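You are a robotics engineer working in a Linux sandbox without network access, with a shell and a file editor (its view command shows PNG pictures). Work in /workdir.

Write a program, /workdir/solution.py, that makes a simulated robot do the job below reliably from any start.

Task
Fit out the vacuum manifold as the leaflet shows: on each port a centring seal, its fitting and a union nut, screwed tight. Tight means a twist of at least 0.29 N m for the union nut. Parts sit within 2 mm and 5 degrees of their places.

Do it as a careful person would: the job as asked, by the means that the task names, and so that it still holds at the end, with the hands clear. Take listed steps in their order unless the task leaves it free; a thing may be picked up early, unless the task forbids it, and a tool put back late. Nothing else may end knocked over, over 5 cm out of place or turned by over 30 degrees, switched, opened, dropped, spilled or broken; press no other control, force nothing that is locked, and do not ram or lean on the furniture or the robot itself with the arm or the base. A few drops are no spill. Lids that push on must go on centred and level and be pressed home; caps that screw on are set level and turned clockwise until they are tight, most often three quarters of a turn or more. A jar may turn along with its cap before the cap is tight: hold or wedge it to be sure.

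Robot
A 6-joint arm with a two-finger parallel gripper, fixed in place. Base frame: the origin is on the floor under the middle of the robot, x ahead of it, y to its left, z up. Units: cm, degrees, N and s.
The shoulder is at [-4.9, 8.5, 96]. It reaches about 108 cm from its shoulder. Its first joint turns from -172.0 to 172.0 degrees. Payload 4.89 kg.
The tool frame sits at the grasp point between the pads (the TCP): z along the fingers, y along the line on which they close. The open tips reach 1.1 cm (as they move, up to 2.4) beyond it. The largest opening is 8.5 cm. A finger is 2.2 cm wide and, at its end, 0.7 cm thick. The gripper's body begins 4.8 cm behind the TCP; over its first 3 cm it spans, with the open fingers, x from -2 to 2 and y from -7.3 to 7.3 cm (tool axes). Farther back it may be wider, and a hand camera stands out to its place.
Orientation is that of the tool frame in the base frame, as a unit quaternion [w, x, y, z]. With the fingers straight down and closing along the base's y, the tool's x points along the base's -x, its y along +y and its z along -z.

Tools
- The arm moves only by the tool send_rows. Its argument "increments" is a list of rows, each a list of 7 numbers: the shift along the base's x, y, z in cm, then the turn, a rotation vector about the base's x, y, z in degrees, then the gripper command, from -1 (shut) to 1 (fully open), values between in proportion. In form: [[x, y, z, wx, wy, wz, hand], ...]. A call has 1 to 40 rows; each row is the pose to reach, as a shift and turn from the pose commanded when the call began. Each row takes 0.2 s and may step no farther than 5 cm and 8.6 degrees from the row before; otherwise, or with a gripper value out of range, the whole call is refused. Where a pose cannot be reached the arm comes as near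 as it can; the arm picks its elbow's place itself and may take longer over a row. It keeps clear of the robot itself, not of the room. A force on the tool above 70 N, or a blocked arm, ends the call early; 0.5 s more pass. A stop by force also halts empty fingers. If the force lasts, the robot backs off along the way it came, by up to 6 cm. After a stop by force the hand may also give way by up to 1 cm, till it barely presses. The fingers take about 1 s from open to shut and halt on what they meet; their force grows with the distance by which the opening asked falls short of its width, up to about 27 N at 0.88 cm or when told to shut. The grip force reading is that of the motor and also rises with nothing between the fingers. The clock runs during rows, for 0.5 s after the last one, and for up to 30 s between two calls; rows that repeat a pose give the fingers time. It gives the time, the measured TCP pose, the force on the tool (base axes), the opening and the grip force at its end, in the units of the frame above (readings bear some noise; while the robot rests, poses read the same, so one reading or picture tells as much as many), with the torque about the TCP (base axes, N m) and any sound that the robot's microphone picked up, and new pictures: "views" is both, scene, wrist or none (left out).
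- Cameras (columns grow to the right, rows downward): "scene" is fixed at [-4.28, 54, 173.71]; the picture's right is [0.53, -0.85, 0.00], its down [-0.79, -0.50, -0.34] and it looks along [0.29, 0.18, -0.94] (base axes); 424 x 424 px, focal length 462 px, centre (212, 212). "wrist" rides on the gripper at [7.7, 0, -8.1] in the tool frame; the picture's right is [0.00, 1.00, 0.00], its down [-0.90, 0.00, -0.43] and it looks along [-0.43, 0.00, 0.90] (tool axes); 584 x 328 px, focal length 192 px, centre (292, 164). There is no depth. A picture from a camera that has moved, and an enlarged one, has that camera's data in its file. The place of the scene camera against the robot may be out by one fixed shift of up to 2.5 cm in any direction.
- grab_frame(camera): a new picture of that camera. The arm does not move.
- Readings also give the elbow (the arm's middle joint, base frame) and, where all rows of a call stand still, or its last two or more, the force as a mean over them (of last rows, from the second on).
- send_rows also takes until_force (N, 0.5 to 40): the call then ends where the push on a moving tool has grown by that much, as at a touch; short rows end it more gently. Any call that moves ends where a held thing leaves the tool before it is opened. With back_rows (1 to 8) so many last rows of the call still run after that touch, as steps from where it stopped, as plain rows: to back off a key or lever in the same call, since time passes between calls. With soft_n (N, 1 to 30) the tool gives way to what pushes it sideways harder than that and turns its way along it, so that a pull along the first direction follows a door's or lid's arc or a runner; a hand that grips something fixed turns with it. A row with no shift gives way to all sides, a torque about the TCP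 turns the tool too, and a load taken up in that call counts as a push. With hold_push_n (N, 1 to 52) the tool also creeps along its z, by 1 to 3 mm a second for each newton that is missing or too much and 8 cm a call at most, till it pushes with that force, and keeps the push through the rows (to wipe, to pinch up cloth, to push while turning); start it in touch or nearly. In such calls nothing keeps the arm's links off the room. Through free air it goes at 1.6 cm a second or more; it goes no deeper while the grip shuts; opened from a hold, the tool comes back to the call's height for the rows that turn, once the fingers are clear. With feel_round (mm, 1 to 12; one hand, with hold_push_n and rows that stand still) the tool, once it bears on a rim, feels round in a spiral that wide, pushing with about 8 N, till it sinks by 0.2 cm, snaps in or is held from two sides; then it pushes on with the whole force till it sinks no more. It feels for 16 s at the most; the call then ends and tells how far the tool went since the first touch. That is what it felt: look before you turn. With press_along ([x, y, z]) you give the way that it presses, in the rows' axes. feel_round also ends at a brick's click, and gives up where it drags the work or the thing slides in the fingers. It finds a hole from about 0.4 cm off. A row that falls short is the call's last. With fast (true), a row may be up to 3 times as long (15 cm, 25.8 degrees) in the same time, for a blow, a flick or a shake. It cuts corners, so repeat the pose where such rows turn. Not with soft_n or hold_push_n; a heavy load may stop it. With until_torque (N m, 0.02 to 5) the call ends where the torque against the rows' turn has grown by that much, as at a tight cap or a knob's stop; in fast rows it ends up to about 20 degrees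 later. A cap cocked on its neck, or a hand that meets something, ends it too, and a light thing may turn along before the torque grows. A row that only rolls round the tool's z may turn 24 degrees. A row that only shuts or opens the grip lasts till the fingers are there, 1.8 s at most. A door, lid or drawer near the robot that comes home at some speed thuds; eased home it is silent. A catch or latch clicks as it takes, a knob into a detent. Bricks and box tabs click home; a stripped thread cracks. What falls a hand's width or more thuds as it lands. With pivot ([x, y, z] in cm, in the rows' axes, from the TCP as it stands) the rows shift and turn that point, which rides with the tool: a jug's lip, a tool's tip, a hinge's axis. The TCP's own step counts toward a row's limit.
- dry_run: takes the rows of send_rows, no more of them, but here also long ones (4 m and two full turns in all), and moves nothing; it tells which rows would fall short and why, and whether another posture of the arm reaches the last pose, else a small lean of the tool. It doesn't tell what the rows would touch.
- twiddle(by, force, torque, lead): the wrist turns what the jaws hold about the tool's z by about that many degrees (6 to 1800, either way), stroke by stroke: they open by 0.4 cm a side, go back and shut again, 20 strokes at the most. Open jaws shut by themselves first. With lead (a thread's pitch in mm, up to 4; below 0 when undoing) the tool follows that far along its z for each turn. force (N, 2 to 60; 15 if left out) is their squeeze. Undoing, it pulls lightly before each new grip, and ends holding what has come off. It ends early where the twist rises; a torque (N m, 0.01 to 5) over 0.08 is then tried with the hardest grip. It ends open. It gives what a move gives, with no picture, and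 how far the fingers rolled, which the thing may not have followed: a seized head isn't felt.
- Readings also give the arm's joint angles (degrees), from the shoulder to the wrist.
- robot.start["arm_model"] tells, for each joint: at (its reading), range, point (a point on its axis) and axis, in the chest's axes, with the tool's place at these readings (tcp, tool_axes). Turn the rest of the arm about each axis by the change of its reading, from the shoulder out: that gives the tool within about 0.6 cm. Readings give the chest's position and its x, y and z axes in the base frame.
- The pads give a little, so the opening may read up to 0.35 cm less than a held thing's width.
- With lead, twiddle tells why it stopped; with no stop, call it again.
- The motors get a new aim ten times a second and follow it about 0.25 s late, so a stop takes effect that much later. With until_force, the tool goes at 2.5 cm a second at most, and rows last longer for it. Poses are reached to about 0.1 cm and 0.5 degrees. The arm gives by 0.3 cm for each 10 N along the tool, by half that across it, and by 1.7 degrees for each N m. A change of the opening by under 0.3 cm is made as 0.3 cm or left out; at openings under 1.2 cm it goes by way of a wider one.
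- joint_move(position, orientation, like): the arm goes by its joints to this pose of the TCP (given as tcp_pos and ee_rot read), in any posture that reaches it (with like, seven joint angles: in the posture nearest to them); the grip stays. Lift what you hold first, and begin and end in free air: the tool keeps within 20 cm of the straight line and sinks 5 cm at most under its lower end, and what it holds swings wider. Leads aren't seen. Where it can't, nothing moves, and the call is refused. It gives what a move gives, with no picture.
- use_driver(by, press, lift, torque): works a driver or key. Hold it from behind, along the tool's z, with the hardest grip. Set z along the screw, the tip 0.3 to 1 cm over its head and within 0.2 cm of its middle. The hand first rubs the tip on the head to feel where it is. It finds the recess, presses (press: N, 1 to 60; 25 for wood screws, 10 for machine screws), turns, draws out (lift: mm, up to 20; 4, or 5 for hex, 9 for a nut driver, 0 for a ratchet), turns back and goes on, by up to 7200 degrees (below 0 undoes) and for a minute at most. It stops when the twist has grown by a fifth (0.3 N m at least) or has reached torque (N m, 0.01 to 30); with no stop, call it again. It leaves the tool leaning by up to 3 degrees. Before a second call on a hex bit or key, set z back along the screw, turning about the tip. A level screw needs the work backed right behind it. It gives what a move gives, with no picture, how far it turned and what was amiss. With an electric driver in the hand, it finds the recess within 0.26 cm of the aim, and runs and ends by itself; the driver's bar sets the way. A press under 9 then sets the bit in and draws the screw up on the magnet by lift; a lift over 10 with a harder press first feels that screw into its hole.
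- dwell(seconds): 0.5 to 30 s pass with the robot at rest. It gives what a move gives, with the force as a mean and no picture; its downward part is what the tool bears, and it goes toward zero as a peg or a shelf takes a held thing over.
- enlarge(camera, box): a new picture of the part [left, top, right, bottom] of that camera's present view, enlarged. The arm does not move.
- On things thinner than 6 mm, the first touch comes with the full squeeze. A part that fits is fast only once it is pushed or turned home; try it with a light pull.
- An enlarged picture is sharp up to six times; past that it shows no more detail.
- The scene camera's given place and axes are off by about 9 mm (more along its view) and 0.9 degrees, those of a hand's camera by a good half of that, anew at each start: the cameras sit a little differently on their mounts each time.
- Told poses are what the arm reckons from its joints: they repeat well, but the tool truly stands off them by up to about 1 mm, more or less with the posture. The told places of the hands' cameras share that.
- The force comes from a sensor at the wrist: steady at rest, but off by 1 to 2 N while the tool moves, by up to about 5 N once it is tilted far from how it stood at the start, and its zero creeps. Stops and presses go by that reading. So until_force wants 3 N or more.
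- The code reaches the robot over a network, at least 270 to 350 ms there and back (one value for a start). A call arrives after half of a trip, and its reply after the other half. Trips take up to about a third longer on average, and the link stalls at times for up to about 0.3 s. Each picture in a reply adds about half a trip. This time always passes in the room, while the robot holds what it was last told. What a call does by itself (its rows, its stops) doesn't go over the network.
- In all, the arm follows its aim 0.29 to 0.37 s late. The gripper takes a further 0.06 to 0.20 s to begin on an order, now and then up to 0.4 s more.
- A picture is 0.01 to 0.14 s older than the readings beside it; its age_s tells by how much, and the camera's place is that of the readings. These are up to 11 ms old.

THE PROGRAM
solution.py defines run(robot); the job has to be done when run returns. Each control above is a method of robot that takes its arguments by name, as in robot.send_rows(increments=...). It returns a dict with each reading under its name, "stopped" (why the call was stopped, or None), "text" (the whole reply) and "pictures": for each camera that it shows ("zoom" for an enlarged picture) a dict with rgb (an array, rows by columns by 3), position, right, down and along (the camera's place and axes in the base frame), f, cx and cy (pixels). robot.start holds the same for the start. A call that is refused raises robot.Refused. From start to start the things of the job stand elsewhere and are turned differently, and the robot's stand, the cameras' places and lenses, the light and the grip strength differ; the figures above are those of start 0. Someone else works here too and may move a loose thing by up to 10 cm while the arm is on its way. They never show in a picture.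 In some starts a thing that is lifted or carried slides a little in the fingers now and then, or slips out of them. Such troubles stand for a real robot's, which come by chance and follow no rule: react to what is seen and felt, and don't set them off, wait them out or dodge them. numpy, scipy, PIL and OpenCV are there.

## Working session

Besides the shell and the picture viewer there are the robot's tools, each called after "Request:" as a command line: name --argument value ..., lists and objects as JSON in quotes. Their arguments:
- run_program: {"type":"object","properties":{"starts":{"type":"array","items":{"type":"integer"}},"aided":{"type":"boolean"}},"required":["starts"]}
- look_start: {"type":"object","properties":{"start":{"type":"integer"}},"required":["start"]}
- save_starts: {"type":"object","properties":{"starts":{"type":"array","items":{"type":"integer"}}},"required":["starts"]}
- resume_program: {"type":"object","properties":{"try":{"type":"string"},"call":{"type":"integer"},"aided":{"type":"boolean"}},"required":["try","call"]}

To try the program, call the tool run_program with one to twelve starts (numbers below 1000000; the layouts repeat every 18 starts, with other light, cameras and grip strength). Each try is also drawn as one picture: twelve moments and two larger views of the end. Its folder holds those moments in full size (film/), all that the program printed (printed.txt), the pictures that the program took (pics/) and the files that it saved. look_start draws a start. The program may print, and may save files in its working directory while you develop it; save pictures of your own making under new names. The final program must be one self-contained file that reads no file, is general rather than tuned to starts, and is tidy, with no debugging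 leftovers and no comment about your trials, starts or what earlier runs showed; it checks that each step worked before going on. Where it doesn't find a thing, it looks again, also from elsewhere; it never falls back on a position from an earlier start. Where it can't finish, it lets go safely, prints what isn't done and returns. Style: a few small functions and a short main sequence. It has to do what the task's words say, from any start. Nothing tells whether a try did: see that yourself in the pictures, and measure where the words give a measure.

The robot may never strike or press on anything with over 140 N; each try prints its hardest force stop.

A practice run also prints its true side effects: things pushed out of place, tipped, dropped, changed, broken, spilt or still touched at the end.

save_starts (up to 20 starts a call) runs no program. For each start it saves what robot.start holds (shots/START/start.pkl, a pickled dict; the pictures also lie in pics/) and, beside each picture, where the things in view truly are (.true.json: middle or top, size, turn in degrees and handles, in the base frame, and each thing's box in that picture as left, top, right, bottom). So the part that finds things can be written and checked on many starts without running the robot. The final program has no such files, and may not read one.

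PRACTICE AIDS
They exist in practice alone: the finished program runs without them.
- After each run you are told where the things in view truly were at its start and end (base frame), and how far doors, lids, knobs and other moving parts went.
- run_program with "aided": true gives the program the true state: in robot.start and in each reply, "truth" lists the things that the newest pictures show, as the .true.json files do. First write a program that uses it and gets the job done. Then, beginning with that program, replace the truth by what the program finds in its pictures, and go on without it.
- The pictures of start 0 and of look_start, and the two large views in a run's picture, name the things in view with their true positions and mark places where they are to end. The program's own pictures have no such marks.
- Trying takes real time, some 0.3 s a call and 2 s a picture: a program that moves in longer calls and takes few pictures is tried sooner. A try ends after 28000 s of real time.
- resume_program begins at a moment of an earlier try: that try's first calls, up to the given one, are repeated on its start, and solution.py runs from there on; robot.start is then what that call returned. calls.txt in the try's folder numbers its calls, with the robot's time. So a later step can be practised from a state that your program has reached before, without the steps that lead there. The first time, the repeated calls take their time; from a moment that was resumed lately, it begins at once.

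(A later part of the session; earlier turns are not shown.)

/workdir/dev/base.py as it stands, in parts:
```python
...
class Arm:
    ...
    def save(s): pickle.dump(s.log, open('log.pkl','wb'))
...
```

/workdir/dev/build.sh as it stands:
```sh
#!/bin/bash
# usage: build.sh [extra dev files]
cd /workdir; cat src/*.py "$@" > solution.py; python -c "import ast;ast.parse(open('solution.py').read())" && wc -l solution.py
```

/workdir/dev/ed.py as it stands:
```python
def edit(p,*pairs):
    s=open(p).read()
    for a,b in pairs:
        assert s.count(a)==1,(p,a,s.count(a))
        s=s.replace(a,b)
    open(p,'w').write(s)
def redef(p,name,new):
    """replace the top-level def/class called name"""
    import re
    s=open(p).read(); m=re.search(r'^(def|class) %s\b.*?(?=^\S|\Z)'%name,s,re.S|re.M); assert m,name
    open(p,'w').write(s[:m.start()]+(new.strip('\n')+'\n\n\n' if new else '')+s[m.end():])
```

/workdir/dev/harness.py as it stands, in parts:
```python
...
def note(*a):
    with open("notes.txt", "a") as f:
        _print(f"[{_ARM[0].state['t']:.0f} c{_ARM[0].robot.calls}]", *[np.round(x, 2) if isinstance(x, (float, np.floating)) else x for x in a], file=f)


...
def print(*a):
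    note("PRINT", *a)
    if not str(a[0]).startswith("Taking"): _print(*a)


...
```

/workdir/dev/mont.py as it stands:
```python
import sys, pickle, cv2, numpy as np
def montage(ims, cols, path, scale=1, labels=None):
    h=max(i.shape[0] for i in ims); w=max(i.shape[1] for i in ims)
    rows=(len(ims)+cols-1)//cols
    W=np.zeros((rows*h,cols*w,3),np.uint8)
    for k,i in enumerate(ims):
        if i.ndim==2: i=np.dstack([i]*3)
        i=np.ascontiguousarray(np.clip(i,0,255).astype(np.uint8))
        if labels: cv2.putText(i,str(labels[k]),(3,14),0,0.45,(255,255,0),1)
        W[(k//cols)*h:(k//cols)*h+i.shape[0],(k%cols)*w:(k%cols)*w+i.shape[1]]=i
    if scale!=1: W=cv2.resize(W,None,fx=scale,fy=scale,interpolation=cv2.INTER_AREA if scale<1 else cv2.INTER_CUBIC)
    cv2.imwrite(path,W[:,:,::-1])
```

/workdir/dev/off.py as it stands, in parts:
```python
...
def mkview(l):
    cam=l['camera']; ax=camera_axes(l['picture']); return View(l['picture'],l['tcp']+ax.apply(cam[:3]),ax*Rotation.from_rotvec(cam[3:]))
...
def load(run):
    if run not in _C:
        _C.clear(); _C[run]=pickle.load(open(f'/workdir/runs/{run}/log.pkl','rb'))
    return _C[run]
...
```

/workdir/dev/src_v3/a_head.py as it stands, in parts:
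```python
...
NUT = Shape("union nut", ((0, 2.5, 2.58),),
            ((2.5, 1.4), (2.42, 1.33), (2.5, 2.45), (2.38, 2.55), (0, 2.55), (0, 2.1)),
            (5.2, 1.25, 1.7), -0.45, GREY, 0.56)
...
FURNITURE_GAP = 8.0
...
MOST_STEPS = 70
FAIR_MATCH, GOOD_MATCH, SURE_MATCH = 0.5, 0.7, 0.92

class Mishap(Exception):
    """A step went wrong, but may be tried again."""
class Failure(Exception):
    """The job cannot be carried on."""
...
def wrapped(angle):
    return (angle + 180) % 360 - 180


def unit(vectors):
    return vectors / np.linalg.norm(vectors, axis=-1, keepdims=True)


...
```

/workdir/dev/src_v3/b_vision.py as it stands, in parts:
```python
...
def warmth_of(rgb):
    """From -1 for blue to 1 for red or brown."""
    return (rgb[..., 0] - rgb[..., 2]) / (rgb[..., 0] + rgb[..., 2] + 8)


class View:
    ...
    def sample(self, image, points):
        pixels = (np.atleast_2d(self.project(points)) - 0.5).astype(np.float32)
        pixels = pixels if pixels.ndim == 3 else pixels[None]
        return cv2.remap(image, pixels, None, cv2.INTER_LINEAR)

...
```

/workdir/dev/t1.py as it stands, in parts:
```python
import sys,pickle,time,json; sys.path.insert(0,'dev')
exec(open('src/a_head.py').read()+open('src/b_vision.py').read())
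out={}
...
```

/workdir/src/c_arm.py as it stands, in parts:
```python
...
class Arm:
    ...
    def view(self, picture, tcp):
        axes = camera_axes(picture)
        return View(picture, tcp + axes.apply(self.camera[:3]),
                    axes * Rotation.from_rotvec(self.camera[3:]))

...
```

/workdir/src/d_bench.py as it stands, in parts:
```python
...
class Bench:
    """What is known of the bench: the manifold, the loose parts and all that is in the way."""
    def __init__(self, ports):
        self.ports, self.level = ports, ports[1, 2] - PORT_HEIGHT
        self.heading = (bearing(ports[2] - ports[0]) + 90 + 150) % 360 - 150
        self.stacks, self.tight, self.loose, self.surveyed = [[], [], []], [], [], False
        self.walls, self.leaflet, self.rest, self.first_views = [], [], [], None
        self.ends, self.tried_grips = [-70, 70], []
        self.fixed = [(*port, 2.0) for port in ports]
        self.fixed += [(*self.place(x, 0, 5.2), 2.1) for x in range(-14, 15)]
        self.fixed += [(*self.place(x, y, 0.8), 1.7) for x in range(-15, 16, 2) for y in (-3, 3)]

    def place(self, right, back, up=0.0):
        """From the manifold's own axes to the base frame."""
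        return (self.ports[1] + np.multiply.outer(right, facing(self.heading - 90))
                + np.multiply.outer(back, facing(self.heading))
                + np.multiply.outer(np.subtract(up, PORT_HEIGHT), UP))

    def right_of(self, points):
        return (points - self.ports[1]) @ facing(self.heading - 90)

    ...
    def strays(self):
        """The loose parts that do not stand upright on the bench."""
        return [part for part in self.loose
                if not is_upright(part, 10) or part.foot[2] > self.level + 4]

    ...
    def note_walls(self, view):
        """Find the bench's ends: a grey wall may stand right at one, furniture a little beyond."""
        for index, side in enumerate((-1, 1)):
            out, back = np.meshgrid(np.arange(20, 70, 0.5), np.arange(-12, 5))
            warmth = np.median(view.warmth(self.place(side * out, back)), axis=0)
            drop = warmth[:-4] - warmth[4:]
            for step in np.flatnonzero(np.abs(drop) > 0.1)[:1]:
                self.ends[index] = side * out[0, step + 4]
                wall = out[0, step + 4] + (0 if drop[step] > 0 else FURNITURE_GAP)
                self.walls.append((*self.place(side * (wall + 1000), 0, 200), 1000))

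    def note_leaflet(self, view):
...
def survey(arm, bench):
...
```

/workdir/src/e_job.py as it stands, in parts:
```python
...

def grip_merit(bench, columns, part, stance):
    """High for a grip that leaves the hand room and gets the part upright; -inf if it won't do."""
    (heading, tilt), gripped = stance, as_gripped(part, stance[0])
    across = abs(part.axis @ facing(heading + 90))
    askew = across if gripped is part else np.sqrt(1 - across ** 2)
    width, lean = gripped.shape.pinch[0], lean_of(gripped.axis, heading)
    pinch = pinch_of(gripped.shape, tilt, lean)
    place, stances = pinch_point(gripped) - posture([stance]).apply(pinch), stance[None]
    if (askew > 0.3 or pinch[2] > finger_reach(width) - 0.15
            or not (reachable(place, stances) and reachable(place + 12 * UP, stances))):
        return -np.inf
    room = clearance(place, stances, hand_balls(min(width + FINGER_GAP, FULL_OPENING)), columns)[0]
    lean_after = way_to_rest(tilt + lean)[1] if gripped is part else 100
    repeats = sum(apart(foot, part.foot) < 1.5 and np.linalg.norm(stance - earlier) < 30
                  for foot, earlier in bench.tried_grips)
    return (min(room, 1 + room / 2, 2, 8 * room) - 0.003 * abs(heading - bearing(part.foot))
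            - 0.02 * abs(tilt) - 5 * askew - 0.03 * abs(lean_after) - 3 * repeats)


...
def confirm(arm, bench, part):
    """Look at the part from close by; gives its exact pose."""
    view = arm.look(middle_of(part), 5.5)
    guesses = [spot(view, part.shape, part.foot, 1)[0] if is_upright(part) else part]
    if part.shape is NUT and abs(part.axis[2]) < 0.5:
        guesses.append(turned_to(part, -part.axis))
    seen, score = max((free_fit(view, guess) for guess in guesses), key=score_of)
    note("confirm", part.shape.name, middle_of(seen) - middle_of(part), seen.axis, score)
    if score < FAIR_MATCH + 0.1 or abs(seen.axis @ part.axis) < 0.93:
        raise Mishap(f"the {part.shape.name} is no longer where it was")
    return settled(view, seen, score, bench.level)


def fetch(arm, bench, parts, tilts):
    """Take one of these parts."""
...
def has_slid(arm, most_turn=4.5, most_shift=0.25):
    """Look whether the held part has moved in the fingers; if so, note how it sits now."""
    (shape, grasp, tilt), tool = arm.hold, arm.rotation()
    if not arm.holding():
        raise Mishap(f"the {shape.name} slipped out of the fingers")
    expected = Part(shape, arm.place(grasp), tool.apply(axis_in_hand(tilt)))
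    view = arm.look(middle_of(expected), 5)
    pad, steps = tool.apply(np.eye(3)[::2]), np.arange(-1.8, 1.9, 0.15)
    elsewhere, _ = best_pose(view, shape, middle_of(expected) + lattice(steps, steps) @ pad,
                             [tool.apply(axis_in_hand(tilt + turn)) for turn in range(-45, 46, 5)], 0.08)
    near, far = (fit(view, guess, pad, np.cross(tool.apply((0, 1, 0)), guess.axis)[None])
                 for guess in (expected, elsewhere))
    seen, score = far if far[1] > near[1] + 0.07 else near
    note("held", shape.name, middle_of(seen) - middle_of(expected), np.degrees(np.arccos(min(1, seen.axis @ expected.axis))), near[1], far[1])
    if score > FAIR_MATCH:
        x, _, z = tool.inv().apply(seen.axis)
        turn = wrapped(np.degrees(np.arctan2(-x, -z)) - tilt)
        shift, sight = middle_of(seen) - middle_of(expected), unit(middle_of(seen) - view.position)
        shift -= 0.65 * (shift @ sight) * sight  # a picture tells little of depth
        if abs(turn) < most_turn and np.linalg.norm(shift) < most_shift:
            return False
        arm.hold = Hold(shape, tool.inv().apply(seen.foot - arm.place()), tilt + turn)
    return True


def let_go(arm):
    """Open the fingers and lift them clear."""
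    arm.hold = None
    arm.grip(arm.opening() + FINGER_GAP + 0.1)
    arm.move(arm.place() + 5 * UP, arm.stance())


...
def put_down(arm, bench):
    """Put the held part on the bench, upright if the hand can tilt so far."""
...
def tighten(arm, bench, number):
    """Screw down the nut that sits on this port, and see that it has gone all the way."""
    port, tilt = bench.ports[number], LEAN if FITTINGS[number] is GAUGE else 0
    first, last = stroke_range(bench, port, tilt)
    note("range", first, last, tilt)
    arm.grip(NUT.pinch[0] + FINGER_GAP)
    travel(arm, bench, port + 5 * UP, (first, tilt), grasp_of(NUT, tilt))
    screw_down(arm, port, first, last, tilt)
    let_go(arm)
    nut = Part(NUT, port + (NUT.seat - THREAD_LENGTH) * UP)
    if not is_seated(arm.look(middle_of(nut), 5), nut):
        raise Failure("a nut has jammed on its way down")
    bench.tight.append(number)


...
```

```bash
cd /workdir && cat > dev/b13.py <<'E'
exec(open('/workdir/dev/off.py').read())
import os
S={}
for r in sorted(glob.glob('/workdir/runs/0[12]*')):
    run=os.path.basename(r)
    if not os.path.exists(r+'/log.pkl') or int(run[:3])<16: continue
    d=load(run); L=[l for l in d['log'] if l['tag']=='study_bench']
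    if not L or 'ports' not in d['extra']: continue
    S[run]=(L[0],d['extra']['ports'])
pickle.dump(S,open('dev/walls.pkl','wb'))
ims=[]
for run in ('024_start75','024_start72','024_start67','022_start60','022_start58','021_start52','017_start16','023_start68','022_start49','024_start70'):
    l,p=S[run]; v=mkview(l); b=Bench(p)
    out,back=np.meshgrid(np.arange(-70,70,0.25),np.arange(20,-25,-0.25))
    ims.append(v.sample(v.rgb,b.place(out,back)).astype(np.uint8))
from PIL import Image
Image.fromarray(np.vstack([np.hstack(ims[i:i+2]) for i in range(0,10,2)])).save('/tmp/v/a.png')
E
mkdir -p /tmp/v; python dev/b13.py
```

```text
(no output)
```

View /tmp/v/a.png

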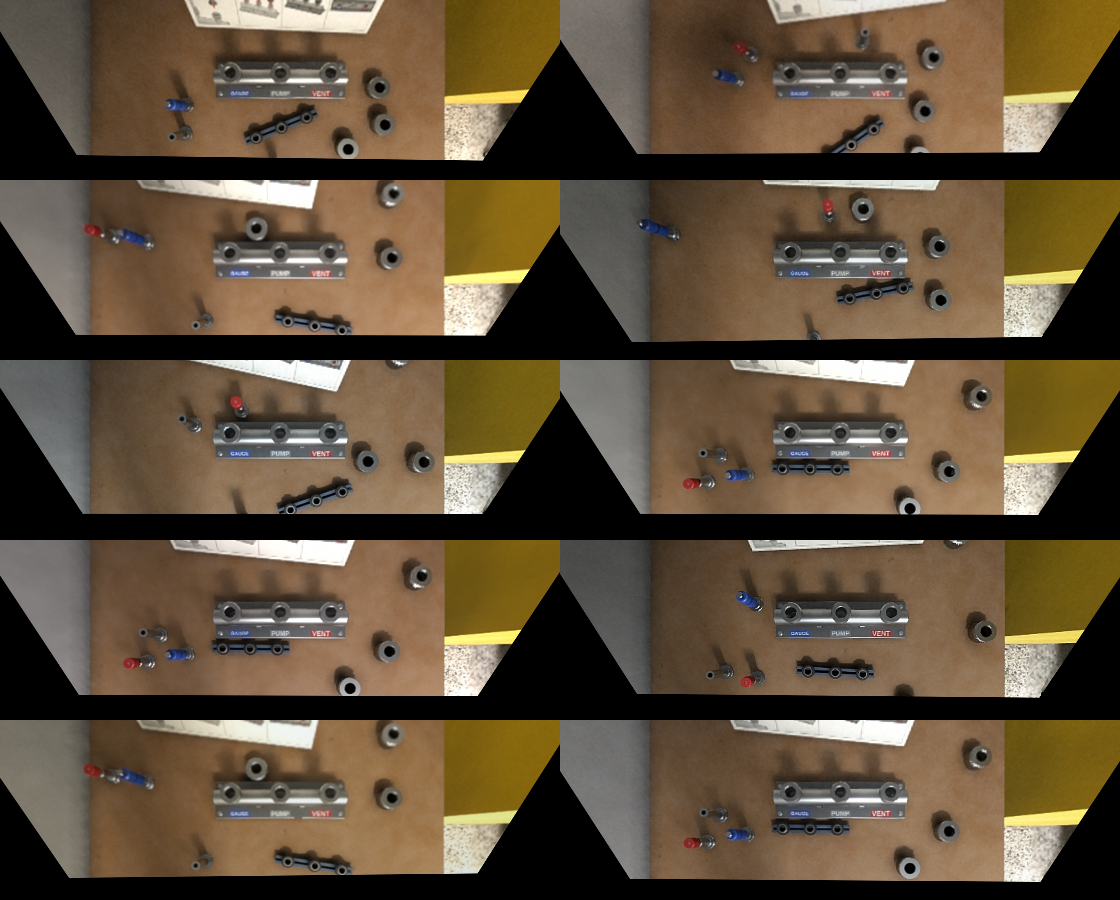

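```bash
cd /workdir && python - <<'E'
exec(open('dev/ed.py').read())
edit('src/d_bench.py',
("""        for index, side in enumerate((-1, 1)):
            out, back = np.meshgrid(np.arange(20, 70, 0.5), np.arange(-12, 5))
            warmth = np.median(view.warmth(self.place(side * out, back)), axis=0)
            drop = warmth[:-4] - warmth[4:]
            for step in np.flatnonzero(np.abs(drop) > 0.1)[:1]:
                self.ends[index] = side * out[0, step + 4]
                wall = out[0, step + 4] + (0 if drop[step] > 0 else FURNITURE_GAP)
                self.walls.append((*self.place(side * (wall + 1000), 0, 200), 1000))
""","""        out, back = np.meshgrid(np.arange(20, 70, 0.5), np.arange(-18, 12))
        for side in (-1, 1):
            rgb = view.sample(view.rgb, self.place(side * out, back))
            hue = unit(rgb + 4)
            edge = np.median(np.linalg.norm(hue[:, 2:] - hue[:, :-2], axis=2), axis=0).argmax() + 1
            grey = np.median(warmth_of(rgb[:, edge:edge + 8])) < np.median(warmth_of(rgb[:, :edge]))
            wall = out[0, edge] + (0 if grey else FURNITURE_GAP)
            self.ends.append(side * out[0, edge])
            self.walls.append((*self.place(side * (wall + 1000), 0, 200), 1000))
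"""),
("self.ends, self.tried_grips = [-70, 70], []","self.ends, self.tried_grips = [], []"))
E
python - <<'E'
exec(open('/workdir/dev/off.py').read())
from collections import Counter
C=Counter(); marg=[]
for run,(l,p) in pickle.load(open('/workdir/dev/walls.pkl','rb')).items():
    v=mkview(l); b=Bench(p); b.note_walls(v)
    C[(*map(float,b.ends),*[round(float(abs(b.right_of(np.array(w[:3])))-1000),1) for w in b.walls])]+=1
    out, back = np.meshgrid(np.arange(20, 70, 0.5), np.arange(-18, 12))
    for side in (-1,1):
        rgb=v.sample(v.rgb,b.place(side*out,back)); hue=unit(rgb+4); s=np.median(np.linalg.norm(hue[:, 2:] - hue[:, :-2], axis=2), axis=0); e=s.argmax()
        o=s.copy(); o[max(e-4,0):e+5]=0
        marg.append((round(float(s[e]/o.max()),1),round(float(np.median(warmth_of(rgb[:, e+1:e+9]))-np.median(warmth_of(rgb[:, :e]))),2),side,run))
print(C); print(sorted(marg)[:5]); print(sorted(marg,key=lambda m:abs(m[1]))[:8])
E
```

```text
Counter({(-47.5, 41.0, 47.5, 49.0): 49, (-48.0, 41.0, 48.0, 49.0): 2, (-47.5, 41.5, 47.5, 49.5): 1})
[(6.6, -0.26, -1, '020_start45'), (7.6, -0.25, -1, '023_start62'), (8.2, -0.27, -1, '024_start72'), (8.6, -0.26, -1, '024_start70'), (8.6, 0.13, 1, '018_start23')]
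[(12.4, 0.03, 1, '021_start44'), (12.2, 0.04, 1, '021_start54'), (13.4, 0.05, 1, '017_start0'), (16.1, 0.05, 1, '018_start25'), (16.2, 0.05, 1, '024_start67'), (11.1, 0.06, 1, '018_start21'), (11.3, 0.06, 1, '019_start42'), (13.5, 0.06, 1, '020_start44')]
```

```bash
cd /workdir && python - <<'E'
exec(open('dev/ed.py').read())
edit('src/d_bench.py',
("""            grey = np.median(warmth_of(rgb[:, edge:edge + 8])) < np.median(warmth_of(rgb[:, :edge]))
            wall = out[0, edge] + (0 if grey else FURNITURE_GAP)
""","""            change = np.median(warmth_of(rgb[:, edge:edge + 8])) - np.median(warmth_of(rgb[:, :edge]))
            wall = out[0, edge] + (0 if change < -0.1 else FURNITURE_GAP)
"""))
E
python - <<'E'
exec(open('/workdir/dev/off.py').read())
from collections import Counter
import re
C=Counter()
for run,(l,p) in pickle.load(open('/workdir/dev/walls.pkl','rb')).items():
    v=mkview(l); b=Bench(p); b.note_walls(v)
    C[(*map(float,b.ends),*[round(float(abs(b.right_of(np.array(w[:3])))-1000),1) for w in b.walls])]+=1
print(C)
D={}
for f in glob.glob('/workdir/runs/02[2-4]*/notes.txt'):
    for ln in open(f):
        m=re.search(r'seated (.*) (True|False) \[(.*)\] (\S+) (\S+)',ln)
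        if m: D.setdefault((m[1],m[2]),[]).append([*map(float,m[3].split()),float(m[4]),float(m[5])])
for k,v in sorted(D.items()):
    v=np.array(v); v=np.c_[np.hypot(v[:,0],v[:,1]),v[:,2:]]
    print(k,len(v),'min',v.min(0),'max',v.max(0), 'p5 score',np.percentile(v[:,3],5).round(2))
E
```

```text
Counter({(-47.5, 41.0, 47.5, 49.0): 49, (-48.0, 41.0, 48.0, 49.0): 2, (-47.5, 41.5, 47.5, 49.5): 1})
('blue gauge head', 'False') 7 min [ 0.16 -1.49  1.96  0.14] max [0.58 0.42 7.15 0.16] p5 score 0.14
('blue gauge head', 'True') 76 min [ 0.01 -0.    0.    0.89] max [0.17 0.29 1.66 1.14] p5 score 1.02
('centring seal', 'False') 10 min [ 0.68 -1.64  0.64  0.36] max [ 1.15  1.52 16.93  0.57] p5 score 0.4
('centring seal', 'True') 155 min [ 0.   -0.12  0.2   1.01] max [0.11 0.07 2.87 1.17] p5 score 1.04
('hose nozzle', 'False') 31 min [ 0.16 -1.34  5.31  0.4 ] max [ 0.66  0.66 15.54  0.69] p5 score 0.4
('hose nozzle', 'True') 54 min [ 0.01 -0.09  0.    0.71] max [0.17 0.23 1.62 1.08] p5 score 0.92
('red vent valve', 'False') 47 min [ 0.15 -1.35  5.43  0.13] max [ 0.81  0.96 15.52  0.27] p5 score 0.2
('red vent valve', 'True') 36 min [ 0.01 -0.16  0.    1.02] max [0.23 0.06 2.21 1.2 ] p5 score 1.08
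('union nut', 'False') 29 min [ 0.18 -1.79  0.    0.26] max [ 1.02  0.28 15.79  0.5 ] p5 score 0.27
('union nut', 'True') 84 min [ 0.   -0.14  0.    0.67] max [0.15 0.21 3.04 0.88] p5 score 0.69
```

```bash
cd /workdir && grep -hE "seated hose nozzle False" runs/02[1-4]*/notes.txt | sed 's/.*False//; s/  */ /g' | sort -k5 -n | awk '{print}' | tail -45 | paste - - - ; grep -hE "seated hose nozzle True" runs/02[1-4]*/notes.txt | awk '{print $NF}' | sort -n | head -5
```

```text
 [-0.18 -0.08 -0.33] 7.85 0.41	 [-0.08 0.19 -0.72] 6.45 0.43	 [-0.15 0.13 -0.48] 5.72 0.43
 [-0.19 0.09 -0.41] 7.79 0.44	 [-0.19 0.09 -0.64] 13.87 0.44	 [-0.22 0.03 -0.27] 5.71 0.44
 [-0.24 0.13 -1.09] 12.47 0.44	 [-0.24 0.2 -0.99] 11.13 0.46	 [-0.02 0.29 -0.88] 10.21 0.47
 [-0.21 0.12 -0.88] 13.26 0.47	 [-0.28 0.18 -1.21] 14.33 0.49	 [-0.28 0.22 -1.34] 15.54 0.49
 [-0.03 0.25 -0.89] 7.43 0.51	 [-0.25 0.21 -1.03] 13.86 0.51	 [-0.04 -0.66 0.66] 5.75 0.69
 [-0.11 0.15 -0.53] 10.09 0.78	 [ 0.19 0.07 -0.47] 5.31 0.42	 [ 0.18 -0.02 -0.46] 5.77 0.41
 [ 0.16 0.06 -0.43] 6.04 0.42	 [ 0.21 0.08 -0.67] 6.06 0.4	 [ 0.21 0.01 -0.59] 6.27 0.43
 [ 0.21 -0.07 -0.28] 6.48 0.45	 [ 0.26 -0.03 -0.47] 6.48 0.4	 [ 0.2 -0.09 -0.39] 6.75 0.42
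 [ 0.19 -0.09 -0.45] 6.89 0.43	 [ 0.17 0.02 -0.48] 7.32 0.43	 [ 0.22 0.05 -0.68] 7.53 0.42
 [ 0.16 -0.06 -0.63] 7.61 0.42	 [ 0.22 0.02 -0.54] 7.62 0.41	 [ 0.16 0.03 -0.37] 7.67 0.43
 [ 0.19 -0.02 -0.53] 7.71 0.43	 [ 0.2 0.13 -0.77] 8.0 0.45	 [ 0.17 0.02 -0.51] 8.06 0.43
 [-0.22 -0.12 -0.3 ] 8.47 0.43	 [ 0.18 0.09 -1.24] 8.75 0.42	 [ 0.22 0.02 -0.56] 8.93 0.45
 [ 0.14 0.07 -1.31] 10.15 0.46	 [ 0.04 0.33 -1.02] 11.08 0.45	 [ 0.41 0.29 -1.54] 11.44 0.8
 [ 0.1 0.3 -1.46] 12.89 0.5	 [ 0.26 -0.06 -0.37] 14.99 0.46	 [ 0.24 -0.06 -0.48] 15.38 0.45
 [ 0.22 -0.04 -0.55] 15.43 0.46	 [ 0.22 -0.04 -0.57] 15.56 0.44	 [ 0.24 -0.03 -0.52] 15.6 0.44
0.71
0.9
0.91
0.92
0.93
```

```bash
cd /workdir && python - <<'E'
exec(open('dev/ed.py').read())
edit('src/a_head.py',("FAIR_MATCH, GOOD_MATCH, SURE_MATCH = 0.5, 0.7, 0.92","POOR_MATCH, FAIR_MATCH, GOOD_MATCH, SURE_MATCH = 0.5, 0.58, 0.7, 0.92"))
edit('src/e_job.py',("score < FAIR_MATCH + 0.1 or","score < FAIR_MATCH or"),("    if score > FAIR_MATCH:\n","    if score > POOR_MATCH:\n"),
('raise Failure("a nut has jammed on its way down")','raise Mishap("the nut does not seem to be all the way down")'))
E
grep -n "_MATCH" src/*.py | cut -c1-140; dev/build.sh dev/harness.py
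cat > dev/n.sh <<'E'
#!/bin/bash
# short digest of notes: n.sh run
for d in /workdir/runs/$1*; do echo "== $(basename $d)"; grep -E "INJECT|PRINT|survey|match added|put down|STOP|SOUND|GRIP" $d/notes.txt | grep -vE "injected drop|survey 0 loose 9|fitted out|STOP.*left the tool" | sed -e 's/  */ /g; s/\[ /[/g; s/ \]/]/g; s/centring //; s/union //; s/ vent//; s/ head//; s/hose //; s/Taking stock again: //; s/; the commanded pose is now the measured one//; s/PRINT //; s/stopped in row \([0-9]*\): the held thing left the tool/SLIP \1/' | sed -e "s#missing \[\] ##; s# rest [0-9]* pics [0-9]*##" | cut -c1-120; done
E
```

```text
src/a_head.py:57:POOR_MATCH, FAIR_MATCH, GOOD_MATCH, SURE_MATCH = 0.5, 0.58, 0.7, 0.92
src/b_vision.py:201:        part = plain if plain_score > min(score - 0.08 - 0.08 * (part.axis[2] < 0), SURE_MATCH) else part
src/b_vision.py:212:    return (score > FAIR_MATCH and is_upright(seen) and apart(seen.foot, part.foot) < 0.3
src/d_bench.py:236:    if score > GOOD_MATCH and part.shape in bench.missing() and not any(
src/d_bench.py:312:        if match[2] > SURE_MATCH:
src/e_job.py:61:    if score < FAIR_MATCH or abs(seen.axis @ part.axis) < 0.93:
src/e_job.py:106:    if score > POOR_MATCH:
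1325 solution.py
```

Request:
run_program --starts '[75,76,77,78,79,80,81,82,83,84,85,86]' --aided true

```text
start 75: the program ran to its end; ended at 803 s after 362 calls; force stops 0; side effects: none; picture: runs/025_start75/film.png
truly, at the start (base frame, cm): centring seal middle [7.2, 53.0, 75.7], turned 22.0 degrees; blue gauge head middle [-10.4, 60.8, 77.7], turned -25.0 degrees; centring seal middle [13.2, 55.4, 75.7], turned 22.0 degrees; hose nozzle middle [-10.7, 53.7, 76.7], turned -137.0 degrees; centring seal middle [19.2, 57.8, 75.7], turned 22.0 degrees; red vent valve middle [11.8, 45.3, 76.8], turned -42.0 degrees; union nut middle [37.6, 56.1, 75.2], turned 82.0 degrees; union nut middle [29.0, 50.3, 75.2], turned 50.0 degrees; union nut middle [36.4, 64.9, 75.2], turned 19.0 degrees; seal rest middle [13.2, 55.4, 74.6], turned 22.0 degrees
truly, at the end (base frame, cm): blue gauge head middle [3.0, 67.1, 86.9], turned -35.0 degrees; hose nozzle middle [13.0, 67.0, 85.9], turned -149.0 degrees; red vent valve middle [23.0, 67.0, 86.0], turned -25.0 degrees; union nut middle [13.0, 67.0, 82.8], turned -63.0 degrees; union nut middle [3.0, 67.0, 82.8], turned -100.0 degrees; union nut middle [23.0, 67.0, 82.8], turned -124.0 degrees; leaflet middle [13.6, 89.0, 87.3], turned -2.0 degrees; seal rest middle [13.2, 55.4, 74.6], turned 22.0 degrees
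The manifold is fitted out.

start 76: the program ran to its end; ended at 751 s after 317 calls; force stops 0; side effects: none; picture: runs/025_start76/film.png
truly, at the start (base frame, cm): centring seal middle [10.4, 45.2, 75.7], turned 19.0 degrees; blue gauge head middle [-1.1, 42.0, 77.7], turned 173.0 degrees; centring seal middle [16.6, 47.3, 75.7], turned 19.0 degrees; hose nozzle middle [-13.4, 65.8, 76.7], turned 32.0 degrees; centring seal middle [22.7, 49.4, 75.7], turned 19.0 degrees; red vent valve middle [-1.6, 69.5, 76.8], turned 37.0 degrees; union nut middle [28.7, 56.7, 75.2], turned -58.0 degrees; union nut middle [36.7, 82.3, 75.2], turned 96.0 degrees; union nut middle [41.9, 56.5, 75.2], turned 164.0 degrees; leaflet middle [3.4, 87.9, 87.3], turned -12.0 degrees
truly, at the end (base frame, cm): blue gauge head middle [-2.0, 62.0, 86.9], turned 170.0 degrees; hose nozzle middle [8.0, 62.0, 85.9], turned 21.0 degrees; red vent valve middle [18.1, 62.0, 86.0], turned 79.0 degrees; union nut middle [18.0, 62.0, 82.8], turned -161.0 degrees; union nut middle [-2.0, 62.0, 82.8], turned -60.0 degrees; union nut middle [8.0, 62.0, 82.8], turned 22.0 degrees; seal rest middle [16.6, 47.3, 74.6], turned 19.0 degrees; leaflet middle [3.4, 87.9, 87.3], turned -12.0 degrees
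The manifold is fitted out.

start 77: the program ran to its end; ended at 939 s after 430 calls; force stops 0; side effects: none; picture: runs/025_start77/film.png
truly, at the start (base frame, cm): centring seal middle [0.0, 56.7, 75.7], turned -2.0 degrees; blue gauge head middle [18.4, 81.7, 77.7], turned -80.0 degrees; centring seal middle [6.5, 56.5, 75.7], turned -2.0 degrees; hose nozzle middle [-12.9, 64.5, 76.7], turned -173.0 degrees; centring seal middle [13.0, 56.3, 75.7], turned -2.0 degrees; red vent valve middle [-4.6, 63.7, 76.8], turned 164.0 degrees; union nut middle [32.0, 58.9, 75.2], turned -57.0 degrees; union nut middle [42.1, 78.8, 75.2], turned -68.0 degrees; union nut middle [42.7, 65.4, 75.2], turned 145.0 degrees
truly, at the end (base frame, cm): blue gauge head middle [3.0, 72.1, 86.9], turned -69.0 degrees; hose nozzle middle [13.0, 72.1, 85.9], turned 146.0 degrees; red vent valve middle [23.0, 72.0, 86.0], turned 158.0 degrees; union nut middle [3.0, 72.0, 82.8], turned 149.0 degrees; union nut middle [13.0, 72.0, 82.8], turned 147.0 degrees; union nut middle [23.0, 72.0, 82.8], turned -1.0 degrees; leaflet middle [9.6, 98.8, 87.3], turned -10.0 degrees; seal rest middle [6.5, 56.5, 74.6], turned -2.0 degrees
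The manifold is fitted out.

start 78: the program ran to its end; ended at 764 s after 345 calls; force stops 0; side effects: none; picture: runs/025_start78/film.png
truly, at the start (base frame, cm): centring seal middle [20.2, 62.5, 75.7], turned 11.0 degrees; blue gauge head middle [-23.6, 78.4, 77.7], turned 161.0 degrees; centring seal middle [26.6, 63.7, 75.7], turned 11.0 degrees; hose nozzle middle [11.4, 52.3, 76.7], turned 160.0 degrees; centring seal middle [33.0, 65.0, 75.7], turned 11.0 degrees; red vent valve middle [15.3, 83.1, 76.8], turned 124.0 degrees; union nut middle [41.7, 62.1, 75.2], turned 48.0 degrees; union nut middle [23.4, 83.6, 75.2], turned -161.0 degrees; union nut middle [41.4, 74.8, 75.2], turned 178.0 degrees; seal rest middle [26.6, 63.7, 74.6], turned 11.0 degrees
truly, at the end (base frame, cm): blue gauge head middle [8.0, 72.1, 86.9], turned 134.0 degrees; hose nozzle middle [18.0, 72.0, 85.9], turned 178.0 degrees; red vent valve middle [28.0, 72.0, 86.0], turned 139.0 degrees; union nut middle [18.0, 72.0, 82.8], turned -97.0 degrees; union nut middle [28.0, 72.0, 82.8], turned 76.0 degrees; union nut middle [8.0, 72.0, 82.8], turned 32.0 degrees; seal rest middle [26.6, 63.7, 74.6], turned 11.0 degrees; leaflet middle [20.7, 99.6, 87.3], turned -2.0 degrees
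The manifold is fitted out.

start 79: the program ran to its end; ended at 907 s after 398 calls; force stops 0; side effects: none; picture: runs/025_start79/film.png
truly, at the start (base frame, cm): centring seal middle [39.1, 53.6, 75.7], turned -76.0 degrees; blue gauge head middle [44.9, 34.3, 77.7], turned 43.0 degrees; centring seal middle [40.6, 47.3, 75.7], turned -76.0 degrees; hose nozzle middle [60.9, 61.1, 76.7], turned -87.0 degrees; centring seal middle [42.2, 40.9, 75.7], turned -76.0 degrees; red vent valve middle [36.0, 64.0, 76.8], turned -46.0 degrees; union nut middle [76.0, 35.7, 75.2], turned 169.0 degrees; union nut middle [56.5, 22.5, 75.2], turned -131.0 degrees; union nut middle [64.1, 27.5, 75.2], turned -54.0 degrees; seal rest middle [40.6, 47.3, 74.6], turned -76.0 degrees
truly, at the end (base frame, cm): blue gauge head middle [49.5, 59.5, 86.9], turned 56.0 degrees; hose nozzle middle [56.6, 52.3, 85.9], turned -114.0 degrees; red vent valve middle [63.7, 45.3, 86.0], turned -69.0 degrees; union nut middle [49.5, 59.4, 82.8], turned 10.0 degrees; union nut middle [56.6, 52.3, 82.8], turned 74.0 degrees; union nut middle [63.6, 45.3, 82.8], turned 141.0 degrees; leaflet middle [75.9, 68.9, 87.3], turned -48.0 degrees; seal rest middle [40.6, 47.2, 74.6], turned -76.0 degrees
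The manifold is fitted out.

start 80: the program ran to its end; ended at 1438 s after 638 calls; force stops 0; side effects: none; picture: runs/025_start80/film.png
truly, at the start (base frame, cm): centring seal middle [5.2, 55.1, 75.7], turned -1.0 degrees; blue gauge head middle [-8.4, 63.3, 77.7], turned 48.0 degrees; centring seal middle [11.7, 54.9, 75.7], turned -1.0 degrees; hose nozzle middle [-7.8, 74.1, 76.7], turned -85.0 degrees; centring seal middle [18.2, 54.8, 75.7], turned -1.0 degrees; red vent valve middle [4.0, 45.6, 76.8], turned 128.0 degrees; union nut middle [36.7, 61.9, 75.2], turned -3.0 degrees; union nut middle [35.6, 76.2, 75.2], turned -169.0 degrees; union nut middle [29.3, 52.7, 75.2], turned 34.0 degrees; seal rest middle [11.7, 54.9, 74.6], turned -1.0 degrees
truly, at the end (base frame, cm): blue gauge head middle [3.0, 67.0, 86.9], turned 39.0 degrees; hose nozzle middle [13.0, 67.0, 85.9], turned -157.0 degrees; red vent valve middle [23.0, 67.0, 86.0], turned -29.0 degrees; union nut middle [23.0, 67.0, 82.8], turned -150.0 degrees; union nut middle [13.0, 67.0, 82.8], turned 36.0 degrees; union nut middle [3.0, 67.0, 82.8], turned -116.0 degrees; seal rest middle [11.7, 55.0, 74.6], turned -1.0 degrees; leaflet middle [13.4, 92.6, 87.3], turned 6.0 degrees
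The manifold is fitted out.

start 81: the program ran to its end; ended at 847 s after 367 calls; force stops 0; side effects: none; picture: runs/025_start81/film.png
truly, at the start (base frame, cm): centring seal middle [9.6, 63.9, 75.7], turned 9.0 degrees; blue gauge head middle [-19.5, 89.4, 77.7], turned -174.0 degrees; centring seal middle [16.0, 64.9, 75.7], turned 9.0 degrees; hose nozzle middle [-0.6, 63.6, 76.7], turned -80.0 degrees; centring seal middle [22.5, 65.8, 75.7], turned 9.0 degrees; red vent valve middle [-14.8, 79.5, 76.8], turned 41.0 degrees; union nut middle [9.6, 74.9, 75.2], turned 168.0 degrees; union nut middle [33.2, 63.9, 75.2], turned -138.0 degrees; union nut middle [37.4, 77.0, 75.2], turned 178.0 degrees
truly, at the end (base frame, cm): blue gauge head middle [3.1, 82.0, 86.9], turned 173.0 degrees; hose nozzle middle [13.0, 82.1, 85.9], turned -82.0 degrees; red vent valve middle [23.1, 82.0, 86.0], turned 22.0 degrees; union nut middle [23.0, 82.0, 82.8], turned -14.0 degrees; union nut middle [3.0, 82.0, 82.8], turned 80.0 degrees; union nut middle [13.0, 82.0, 82.8], turned 28.0 degrees; leaflet middle [10.4, 105.9, 87.3], turned 11.0 degrees; seal rest middle [16.0, 64.9, 74.6], turned 9.0 degrees
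The manifold is fitted out.

start 82: the program ran to its end; ended at 980 s after 435 calls; force stops 0; side effects: none; picture: runs/025_start82/film.png
truly, at the start (base frame, cm): centring seal middle [27.5, 39.0, 75.7], turned -30.0 degrees; blue gauge head middle [24.7, 78.9, 77.7], turned 20.0 degrees; centring seal middle [33.1, 35.7, 75.7], turned -30.0 degrees; hose nozzle middle [28.1, 65.7, 76.7], turned -91.0 degrees; centring seal middle [38.7, 32.4, 75.7], turned -30.0 degrees; red vent valve middle [39.1, 44.4, 76.8], turned -111.0 degrees; union nut middle [71.9, 28.2, 75.2], turned 157.0 degrees; union nut middle [51.7, 54.5, 75.2], turned -15.0 degrees; union nut middle [47.1, 29.0, 75.2], turned 8.0 degrees; seal rest middle [33.1, 35.7, 74.6], turned -30.0 degrees
truly, at the end (base frame, cm): blue gauge head middle [38.9, 55.9, 86.9], turned -8.0 degrees; hose nozzle middle [46.0, 48.8, 85.9], turned -114.0 degrees; red vent valve middle [53.1, 41.8, 86.0], turned -140.0 degrees; union nut middle [38.9, 55.9, 82.8], turned 3.0 degrees; union nut middle [53.0, 41.7, 82.8], turned 128.0 degrees; union nut middle [46.0, 48.8, 82.8], turned -162.0 degrees; leaflet middle [67.5, 60.5, 87.3], turned -44.0 degrees; seal rest middle [33.1, 35.7, 74.6], turned -30.0 degrees
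The manifold is fitted out.

start 83: the program ran to its end; ended at 754 s after 323 calls; force stops 0; side effects: none; picture: runs/025_start83/film.png
truly, at the start (base frame, cm): centring seal middle [9.9, 62.0, 75.7], turned -3.0 degrees; blue gauge head middle [-14.5, 72.6, 77.7], turned 132.0 degrees; centring seal middle [16.4, 61.6, 75.7], turned -3.0 degrees; hose nozzle middle [2.3, 60.2, 76.7], turned 156.0 degrees; centring seal middle [22.9, 61.3, 75.7], turned -3.0 degrees; red vent valve middle [-10.5, 88.5, 76.8], turned -35.0 degrees; union nut middle [16.2, 69.6, 75.2], turned -4.0 degrees; union nut middle [9.8, 85.5, 75.2], turned -20.0 degrees; union nut middle [34.4, 73.0, 75.2], turned -115.0 degrees; seal rest middle [16.4, 61.6, 74.6], turned -3.0 degrees
truly, at the end (base frame, cm): blue gauge head middle [3.0, 77.1, 86.9], turned 121.0 degrees; hose nozzle middle [13.1, 77.0, 85.9], turned 158.0 degrees; red vent valve middle [23.1, 77.0, 86.0], turned -39.0 degrees; union nut middle [3.0, 77.0, 82.8], turned 179.0 degrees; union nut middle [23.0, 77.0, 82.8], turned 17.0 degrees; union nut middle [13.0, 77.0, 82.8], turned 132.0 degrees; seal rest middle [16.4, 61.6, 74.6], turned -3.0 degrees; leaflet middle [16.5, 103.7, 87.3], turned 9.0 degrees
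The manifold is fitted out.

start 84: the program ran to its end; ended at 760 s after 328 calls; force stops 0; side effects: none; picture: runs/025_start84/film.png
truly, at the start (base frame, cm): centring seal middle [14.0, 57.6, 75.7], turned 4.0 degrees; blue gauge head middle [-9.3, 50.1, 77.7], turned -109.0 degrees; centring seal middle [20.5, 58.1, 75.7], turned 4.0 degrees; hose nozzle middle [3.5, 50.9, 76.7], turned -50.0 degrees; centring seal middle [27.0, 58.6, 75.7], turned 4.0 degrees; red vent valve middle [-15.4, 74.7, 76.8], turned -161.0 degrees; union nut middle [36.0, 46.7, 75.2], turned 53.0 degrees; union nut middle [23.3, 47.2, 75.2], turned -171.0 degrees; union nut middle [36.4, 56.4, 75.2], turned 1.0 degrees
truly, at the end (base frame, cm): blue gauge head middle [3.0, 67.1, 86.9], turned -120.0 degrees; hose nozzle middle [13.0, 67.0, 85.9], turned -46.0 degrees; red vent valve middle [23.0, 67.1, 86.0], turned -172.0 degrees; union nut middle [13.0, 67.0, 82.8], turned -88.0 degrees; union nut middle [3.0, 67.0, 82.8], turned 36.0 degrees; union nut middle [23.0, 67.0, 82.8], turned -145.0 degrees; seal rest middle [20.5, 58.1, 74.6], turned 4.0 degrees; leaflet middle [4.3, 93.1, 87.3], turned -9.0 degrees
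The manifold is fitted out.

start 85: the program ran to its end; ended at 925 s after 398 calls; force stops 0; side effects: none; picture: runs/025_start85/film.png
truly, at the start (base frame, cm): centring seal middle [4.8, 52.1, 75.7], turned -9.0 degrees; blue gauge head middle [-30.1, 71.5, 77.7], turned 166.0 degrees; centring seal middle [11.2, 51.1, 75.7], turned -9.0 degrees; hose nozzle middle [-15.4, 51.9, 76.7], turned -105.0 degrees; centring seal middle [17.6, 50.0, 75.7], turned -9.0 degrees; red vent valve middle [-38.6, 72.9, 76.8], turned -98.0 degrees; union nut middle [29.8, 82.3, 75.2], turned 135.0 degrees; union nut middle [-2.6, 74.1, 75.2], turned 154.0 degrees; union nut middle [29.4, 67.2, 75.2], turned 142.0 degrees
truly, at the end (base frame, cm): blue gauge head middle [-7.0, 67.0, 86.9], turned 142.0 degrees; hose nozzle middle [3.0, 67.0, 85.9], turned -122.0 degrees; red vent valve middle [13.1, 67.0, 86.0], turned -127.0 degrees; union nut middle [3.0, 67.0, 82.8], turned -23.0 degrees; union nut middle [13.0, 67.0, 82.8], turned -28.0 degrees; union nut middle [-7.0, 67.0, 82.8], turned -11.0 degrees; seal rest middle [11.2, 51.1, 74.6], turned -9.0 degrees; leaflet middle [-9.0, 91.8, 87.3], turned -7.0 degrees
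The manifold is fitted out.

start 86: the program ran to its end; ended at 790 s after 359 calls; force stops 0; side effects: vm nut1 on the floor; picture: runs/025_start86/film.png
truly, at the start (base frame, cm): centring seal middle [5.2, 49.5, 75.7], turned -3.0 degrees; blue gauge head middle [-8.0, 65.9, 77.7], turned -113.0 degrees; centring seal middle [11.7, 49.2, 75.7], turned -3.0 degrees; hose nozzle middle [-15.5, 49.0, 76.7], turned 128.0 degrees; centring seal middle [18.2, 48.8, 75.7], turned -3.0 degrees; red vent valve middle [-7.7, 47.5, 76.8], turned -134.0 degrees; union nut middle [29.3, 41.1, 75.2], turned 62.0 degrees; union nut middle [47.2, 58.9, 75.2], turned -18.0 degrees; union nut middle [41.1, 82.2, 75.2], turned -60.0 degrees; seal rest middle [11.7, 49.2, 74.6], turned -3.0 degrees
truly, at the end (base frame, cm): blue gauge head middle [3.0, 62.0, 86.9], turned -121.0 degrees; hose nozzle middle [13.0, 62.1, 85.9], turned 111.0 degrees; red vent valve middle [23.0, 62.1, 86.0], turned -143.0 degrees; union nut middle [3.0, 62.0, 82.8], turned -81.0 degrees; union nut middle [41.1, 82.2, 75.2], turned -60.0 degrees; seal rest middle [11.7, 49.2, 74.6], turned -3.0 degrees
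Stopped, as a union nut is nowhere to be seen. Not done: the union nut on port 2, the union nut on port 3.
```

```bash
cd /workdir && dev/n.sh 025; grep -B6 -m1 "left the tool" runs/025_start86/notes.txt | cut -c1-150
```

```text
== 025_start75
[251 c134] SLIP 9.
[292 c157] survey 0 loose 4 stacks [2, 2, 1]
== 025_start76
[79 c48] match added nut [41.81 56.42 75.24] [0. 0. 1.] 0.72 pic 29
== 025_start77
[111 c64] the seal does not sit as it should.
[111 c64] put down seal [-11.04 53.08 74.08] [101.75 -5.01] -5.01
[310 c163] SLIP 10.
[354 c187] survey 0 loose 5 stacks [2, 1, 1]
== 025_start78
[203 c114] the nozzle is no longer where it was.
[244 c138] survey 0 loose 5 stacks [2, 1, 1]
== 025_start79
[202 c108] the blue gauge does not sit as it should.
[202 c108] put down blue gauge [51.68 38.91 74.09] [36.97 0.] 0.0
[259 c136] survey 0 loose 6 stacks [1, 1, 1]
[300 c154] the nozzle is no longer where it was.
[343 c178] survey 0 loose 5 stacks [2, 1, 1]
== 025_start80
[221 c118] SLIP 20.
[289 c153] match added nozzle [23.19 74.53 75.43] [-0.6 0.78 -0.17] 0.88 pic 62
[289 c153] survey 0 loose 5 stacks [2, 1, 1]
[289 c153] GRIP nozzle [24.81 72.42 75.89] [126.09 0.] room [1.7]
[305 c159] put down nozzle [-5. 54.01 75.88] [-64.72 4.79] 99.79
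[400 c200] match added nozzle [-3.43 51.62 75.43] [0.38 -0.91 -0.17] 0.79 pic 84
[400 c200] survey 0 loose 5 stacks [2, 1, 1]
[400 c200] GRIP nozzle [-4.46 54.07 75.89] [114.72 40.] room [0.5]
[414 c206] put down nozzle [-8. 54. 74.05] [98.42 -59.8] -59.8
[471 c233] survey 0 loose 5 stacks [2, 1, 1]
[522 c255] SLIP 10.
[569 c279] match added red valve [14.39 52.1 75.55] [0.99 -0.02 -0.12] 0.94 pic 122
[569 c279] survey 0 loose 4 stacks [2, 2, 1]
[569 c279] GRIP red valve [11.61 52.15 75.88] endwise [87.45 0.] room [0.43]
[582 c285] put down red valve [-5. 54.01 74.05] [95.28 0.] 0.0
[641 c311] match added red valve [-4.85 54.03 75.55] [0.99 0.1 -0.12] 0.96 pic 136
[641 c311] survey 0 loose 4 stacks [2, 2, 1]
[641 c311] GRIP red valve [-7.61 53.74 75.88] [188.06 40.] room [1.17]
[658 c318] put down red valve [-8. 54. 74.05] [98.42 -56.9] -56.9
[715 c345] survey 0 loose 4 stacks [2, 2, 1]
[738 c352] SLIP 28.
[796 c382] match added red valve [33.82 54.75 75.55] [-0.9 0.42 -0.12] 0.98 pic 168
[796 c382] survey 0 loose 4 stacks [2, 2, 1]
[796 c382] GRIP red valve [36.34 53.57 75.88] endwise [55.85 0.] room [0.62]
[809 c388] put down red valve [-5. 54.01 74.05] [95.28 0.] 0.0
[872 c416] match added red valve [-5.09 54. 75.55] [-0.99 -0.1 -0.12] 1.01 pic 183
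[872 c416] survey 0 loose 4 stacks [2, 2, 1]
[872 c416] GRIP red valve [-2.32 54.28 75.88] [7.45 40.] room [6.36]
[888 c422] put down red valve [-8. 54. 74.05] [98.42 -56.9] -56.9
[897 c425] put down red valve [-5. 54.01 74.05] [95.28 -38.74] -38.74
[951 c451] survey 0 loose 4 stacks [2, 2, 1]
== 025_start81
[271 c141] the red valve slid in the fingers.
[271 c141] put down red valve [0.95 69.02 74.05] [89.22 -1.02] -1.02
[325 c167] survey 0 loose 4 stacks [2, 2, 1]
== 025_start82
[135 c76] the seal slid in the fingers.
[135 c76] put down seal [26.1 50.16 74.05] [62.51 -5.51] -5.51
[198 c107] survey 0 loose 8 stacks [1, 0, 0]
[316 c161] the nozzle slid in the fingers.
[316 c161] put down nozzle [26.1 50.16 74.05] [62.51 0.] 0.0
[373 c188] survey 0 loose 5 stacks [2, 1, 1]
[456 c225] SLIP 10.
[499 c247] survey 0 loose 3 stacks [2, 2, 2]
== 025_start83
== 025_start84
== 025_start85
[166 c88] SLIP 11.
[214 c114] survey 0 loose 7 stacks [1, 1, 0]
[233 c123] the seal slid in the fingers.
[233 c123] put down seal [-5.98 54.02 74.04] [96.32 -8.49] -8.49
[295 c152] survey 0 loose 7 stacks [1, 1, 0]
== 025_start86
[447 c209] SLIP 11.
[485 c229] survey 0 loose 2 stacks [3, 2, 2]
[510 c239] the nut slid in the fingers.
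[510 c239] put down nut [30.95 48.92 73.98] [57.68 2.11] 2.11
[561 c262] survey 0 loose 2 stacks [3, 2, 2]
[578 c269] SLIP 14.
[652 c300] survey 0 loose 1 stacks [3, 2, 2] missing ['nut']
[719 c329] survey 35 loose 1 stacks [3, 2, 2] missing ['nut']
[786 c358] survey -35 loose 1 stacks [3, 2, 2] missing ['nut']
[786 c358] Stopped, as a nut is nowhere to be seen. Not done: the union nut on port 2, the union nut on port 3.
[397 c187] stroke 880.39 False [0.02, -0.2, 0.03] [0.5, 0.1, -0.3] 5.12
[416 c193] stroke 899.72 True [0.12, -0.28, -0.23] [-1.0, 0.1, -0.1] 5.15
[426 c199] twists [0.21 0.66]
[429 c202] seated union nut True [-0.08  0.01 -0.06] 0.79 0.69
[429 c202] grip union nut [47.12 58.85 73.98]  [51.32  0.  ] room [6.32]
[436 c205] confirm union nut [-0.02 -0.03  0.05] [0.02 0.01 1.  ] 1.11
[443 c209] STOP stopped in row 11: the held thing left the tool; the commanded pose is now the measured one
```

```bash
cd /workdir && grep -B4 "does not sit" runs/025_start79/notes.txt | cut -c1-140; grep -h "held centring" runs/02[3-5]*/notes.txt | awk '{print $(NF-2)}' | sort -n | tail -22 | tr '\n' ' '; cat > dev/flip.py <<'E'


# ---- development only: turn a nut over first, then see whether it is righted
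_FLIP = [False]
_way = way_to_rest
def way_to_rest(upright):
    if not _FLIP[0]: return _way(upright)
    tilt, lean = _way(upright + 180)
    return (tilt, lean) if _insp.stack(0)[1].function == "grip_merit" else (tilt, wrapped(upright - tilt))

_fit_out = fit_out
def fit_out(arm, bench):
    survey(arm, bench); _FLIP[0] = True
    for _ in range(5):
        try:
            nuts = bench.strays() or [p for p in bench.loose if p.shape is NUT]
            if nuts[0].axis[2] < -0.9: break
            fetch(arm, bench, nuts, (-55, -25, 0, 40, 40.1)); put_down(arm, bench)
        except Mishap as m:
            print("Taking", m); let_go(arm)
        survey(arm, bench)
    _FLIP[0] = False; note("PRINT FLIPPED", [(p.foot, p.axis) for p in bench.strays()])
    bench.steps_left = lambda: []
    _fit_out(arm, bench)
MOST_STEPS = 20
E
dev/build.sh dev/harness.py dev/flip.py
```

```text
[180 c99] confirm blue gauge head [-0.02 -0.01  0.04] [0. 0. 1.] 1.15
[196 c105] held blue gauge head [ 0.04  0.04 -0.41] 1.38 0.93 0.94
[202 c107] gap blue gauge head [-0.03 -0.05  0.41] [0.1, 0.6, 0.7]
[202 c108] held blue gauge head [-0.01 -0.   -0.43] 0.0 0.94 0.94
[202 c108] PRINT Taking stock again: the blue gauge head does not sit as it should.
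2.51 2.52 2.52 2.52 2.6 2.63 2.67 2.72 2.77 2.8 2.81 2.81 2.81 2.81 2.92 3.38 3.41 3.81 3.87 5.01 5.51 8.49 1350 solution.py
```

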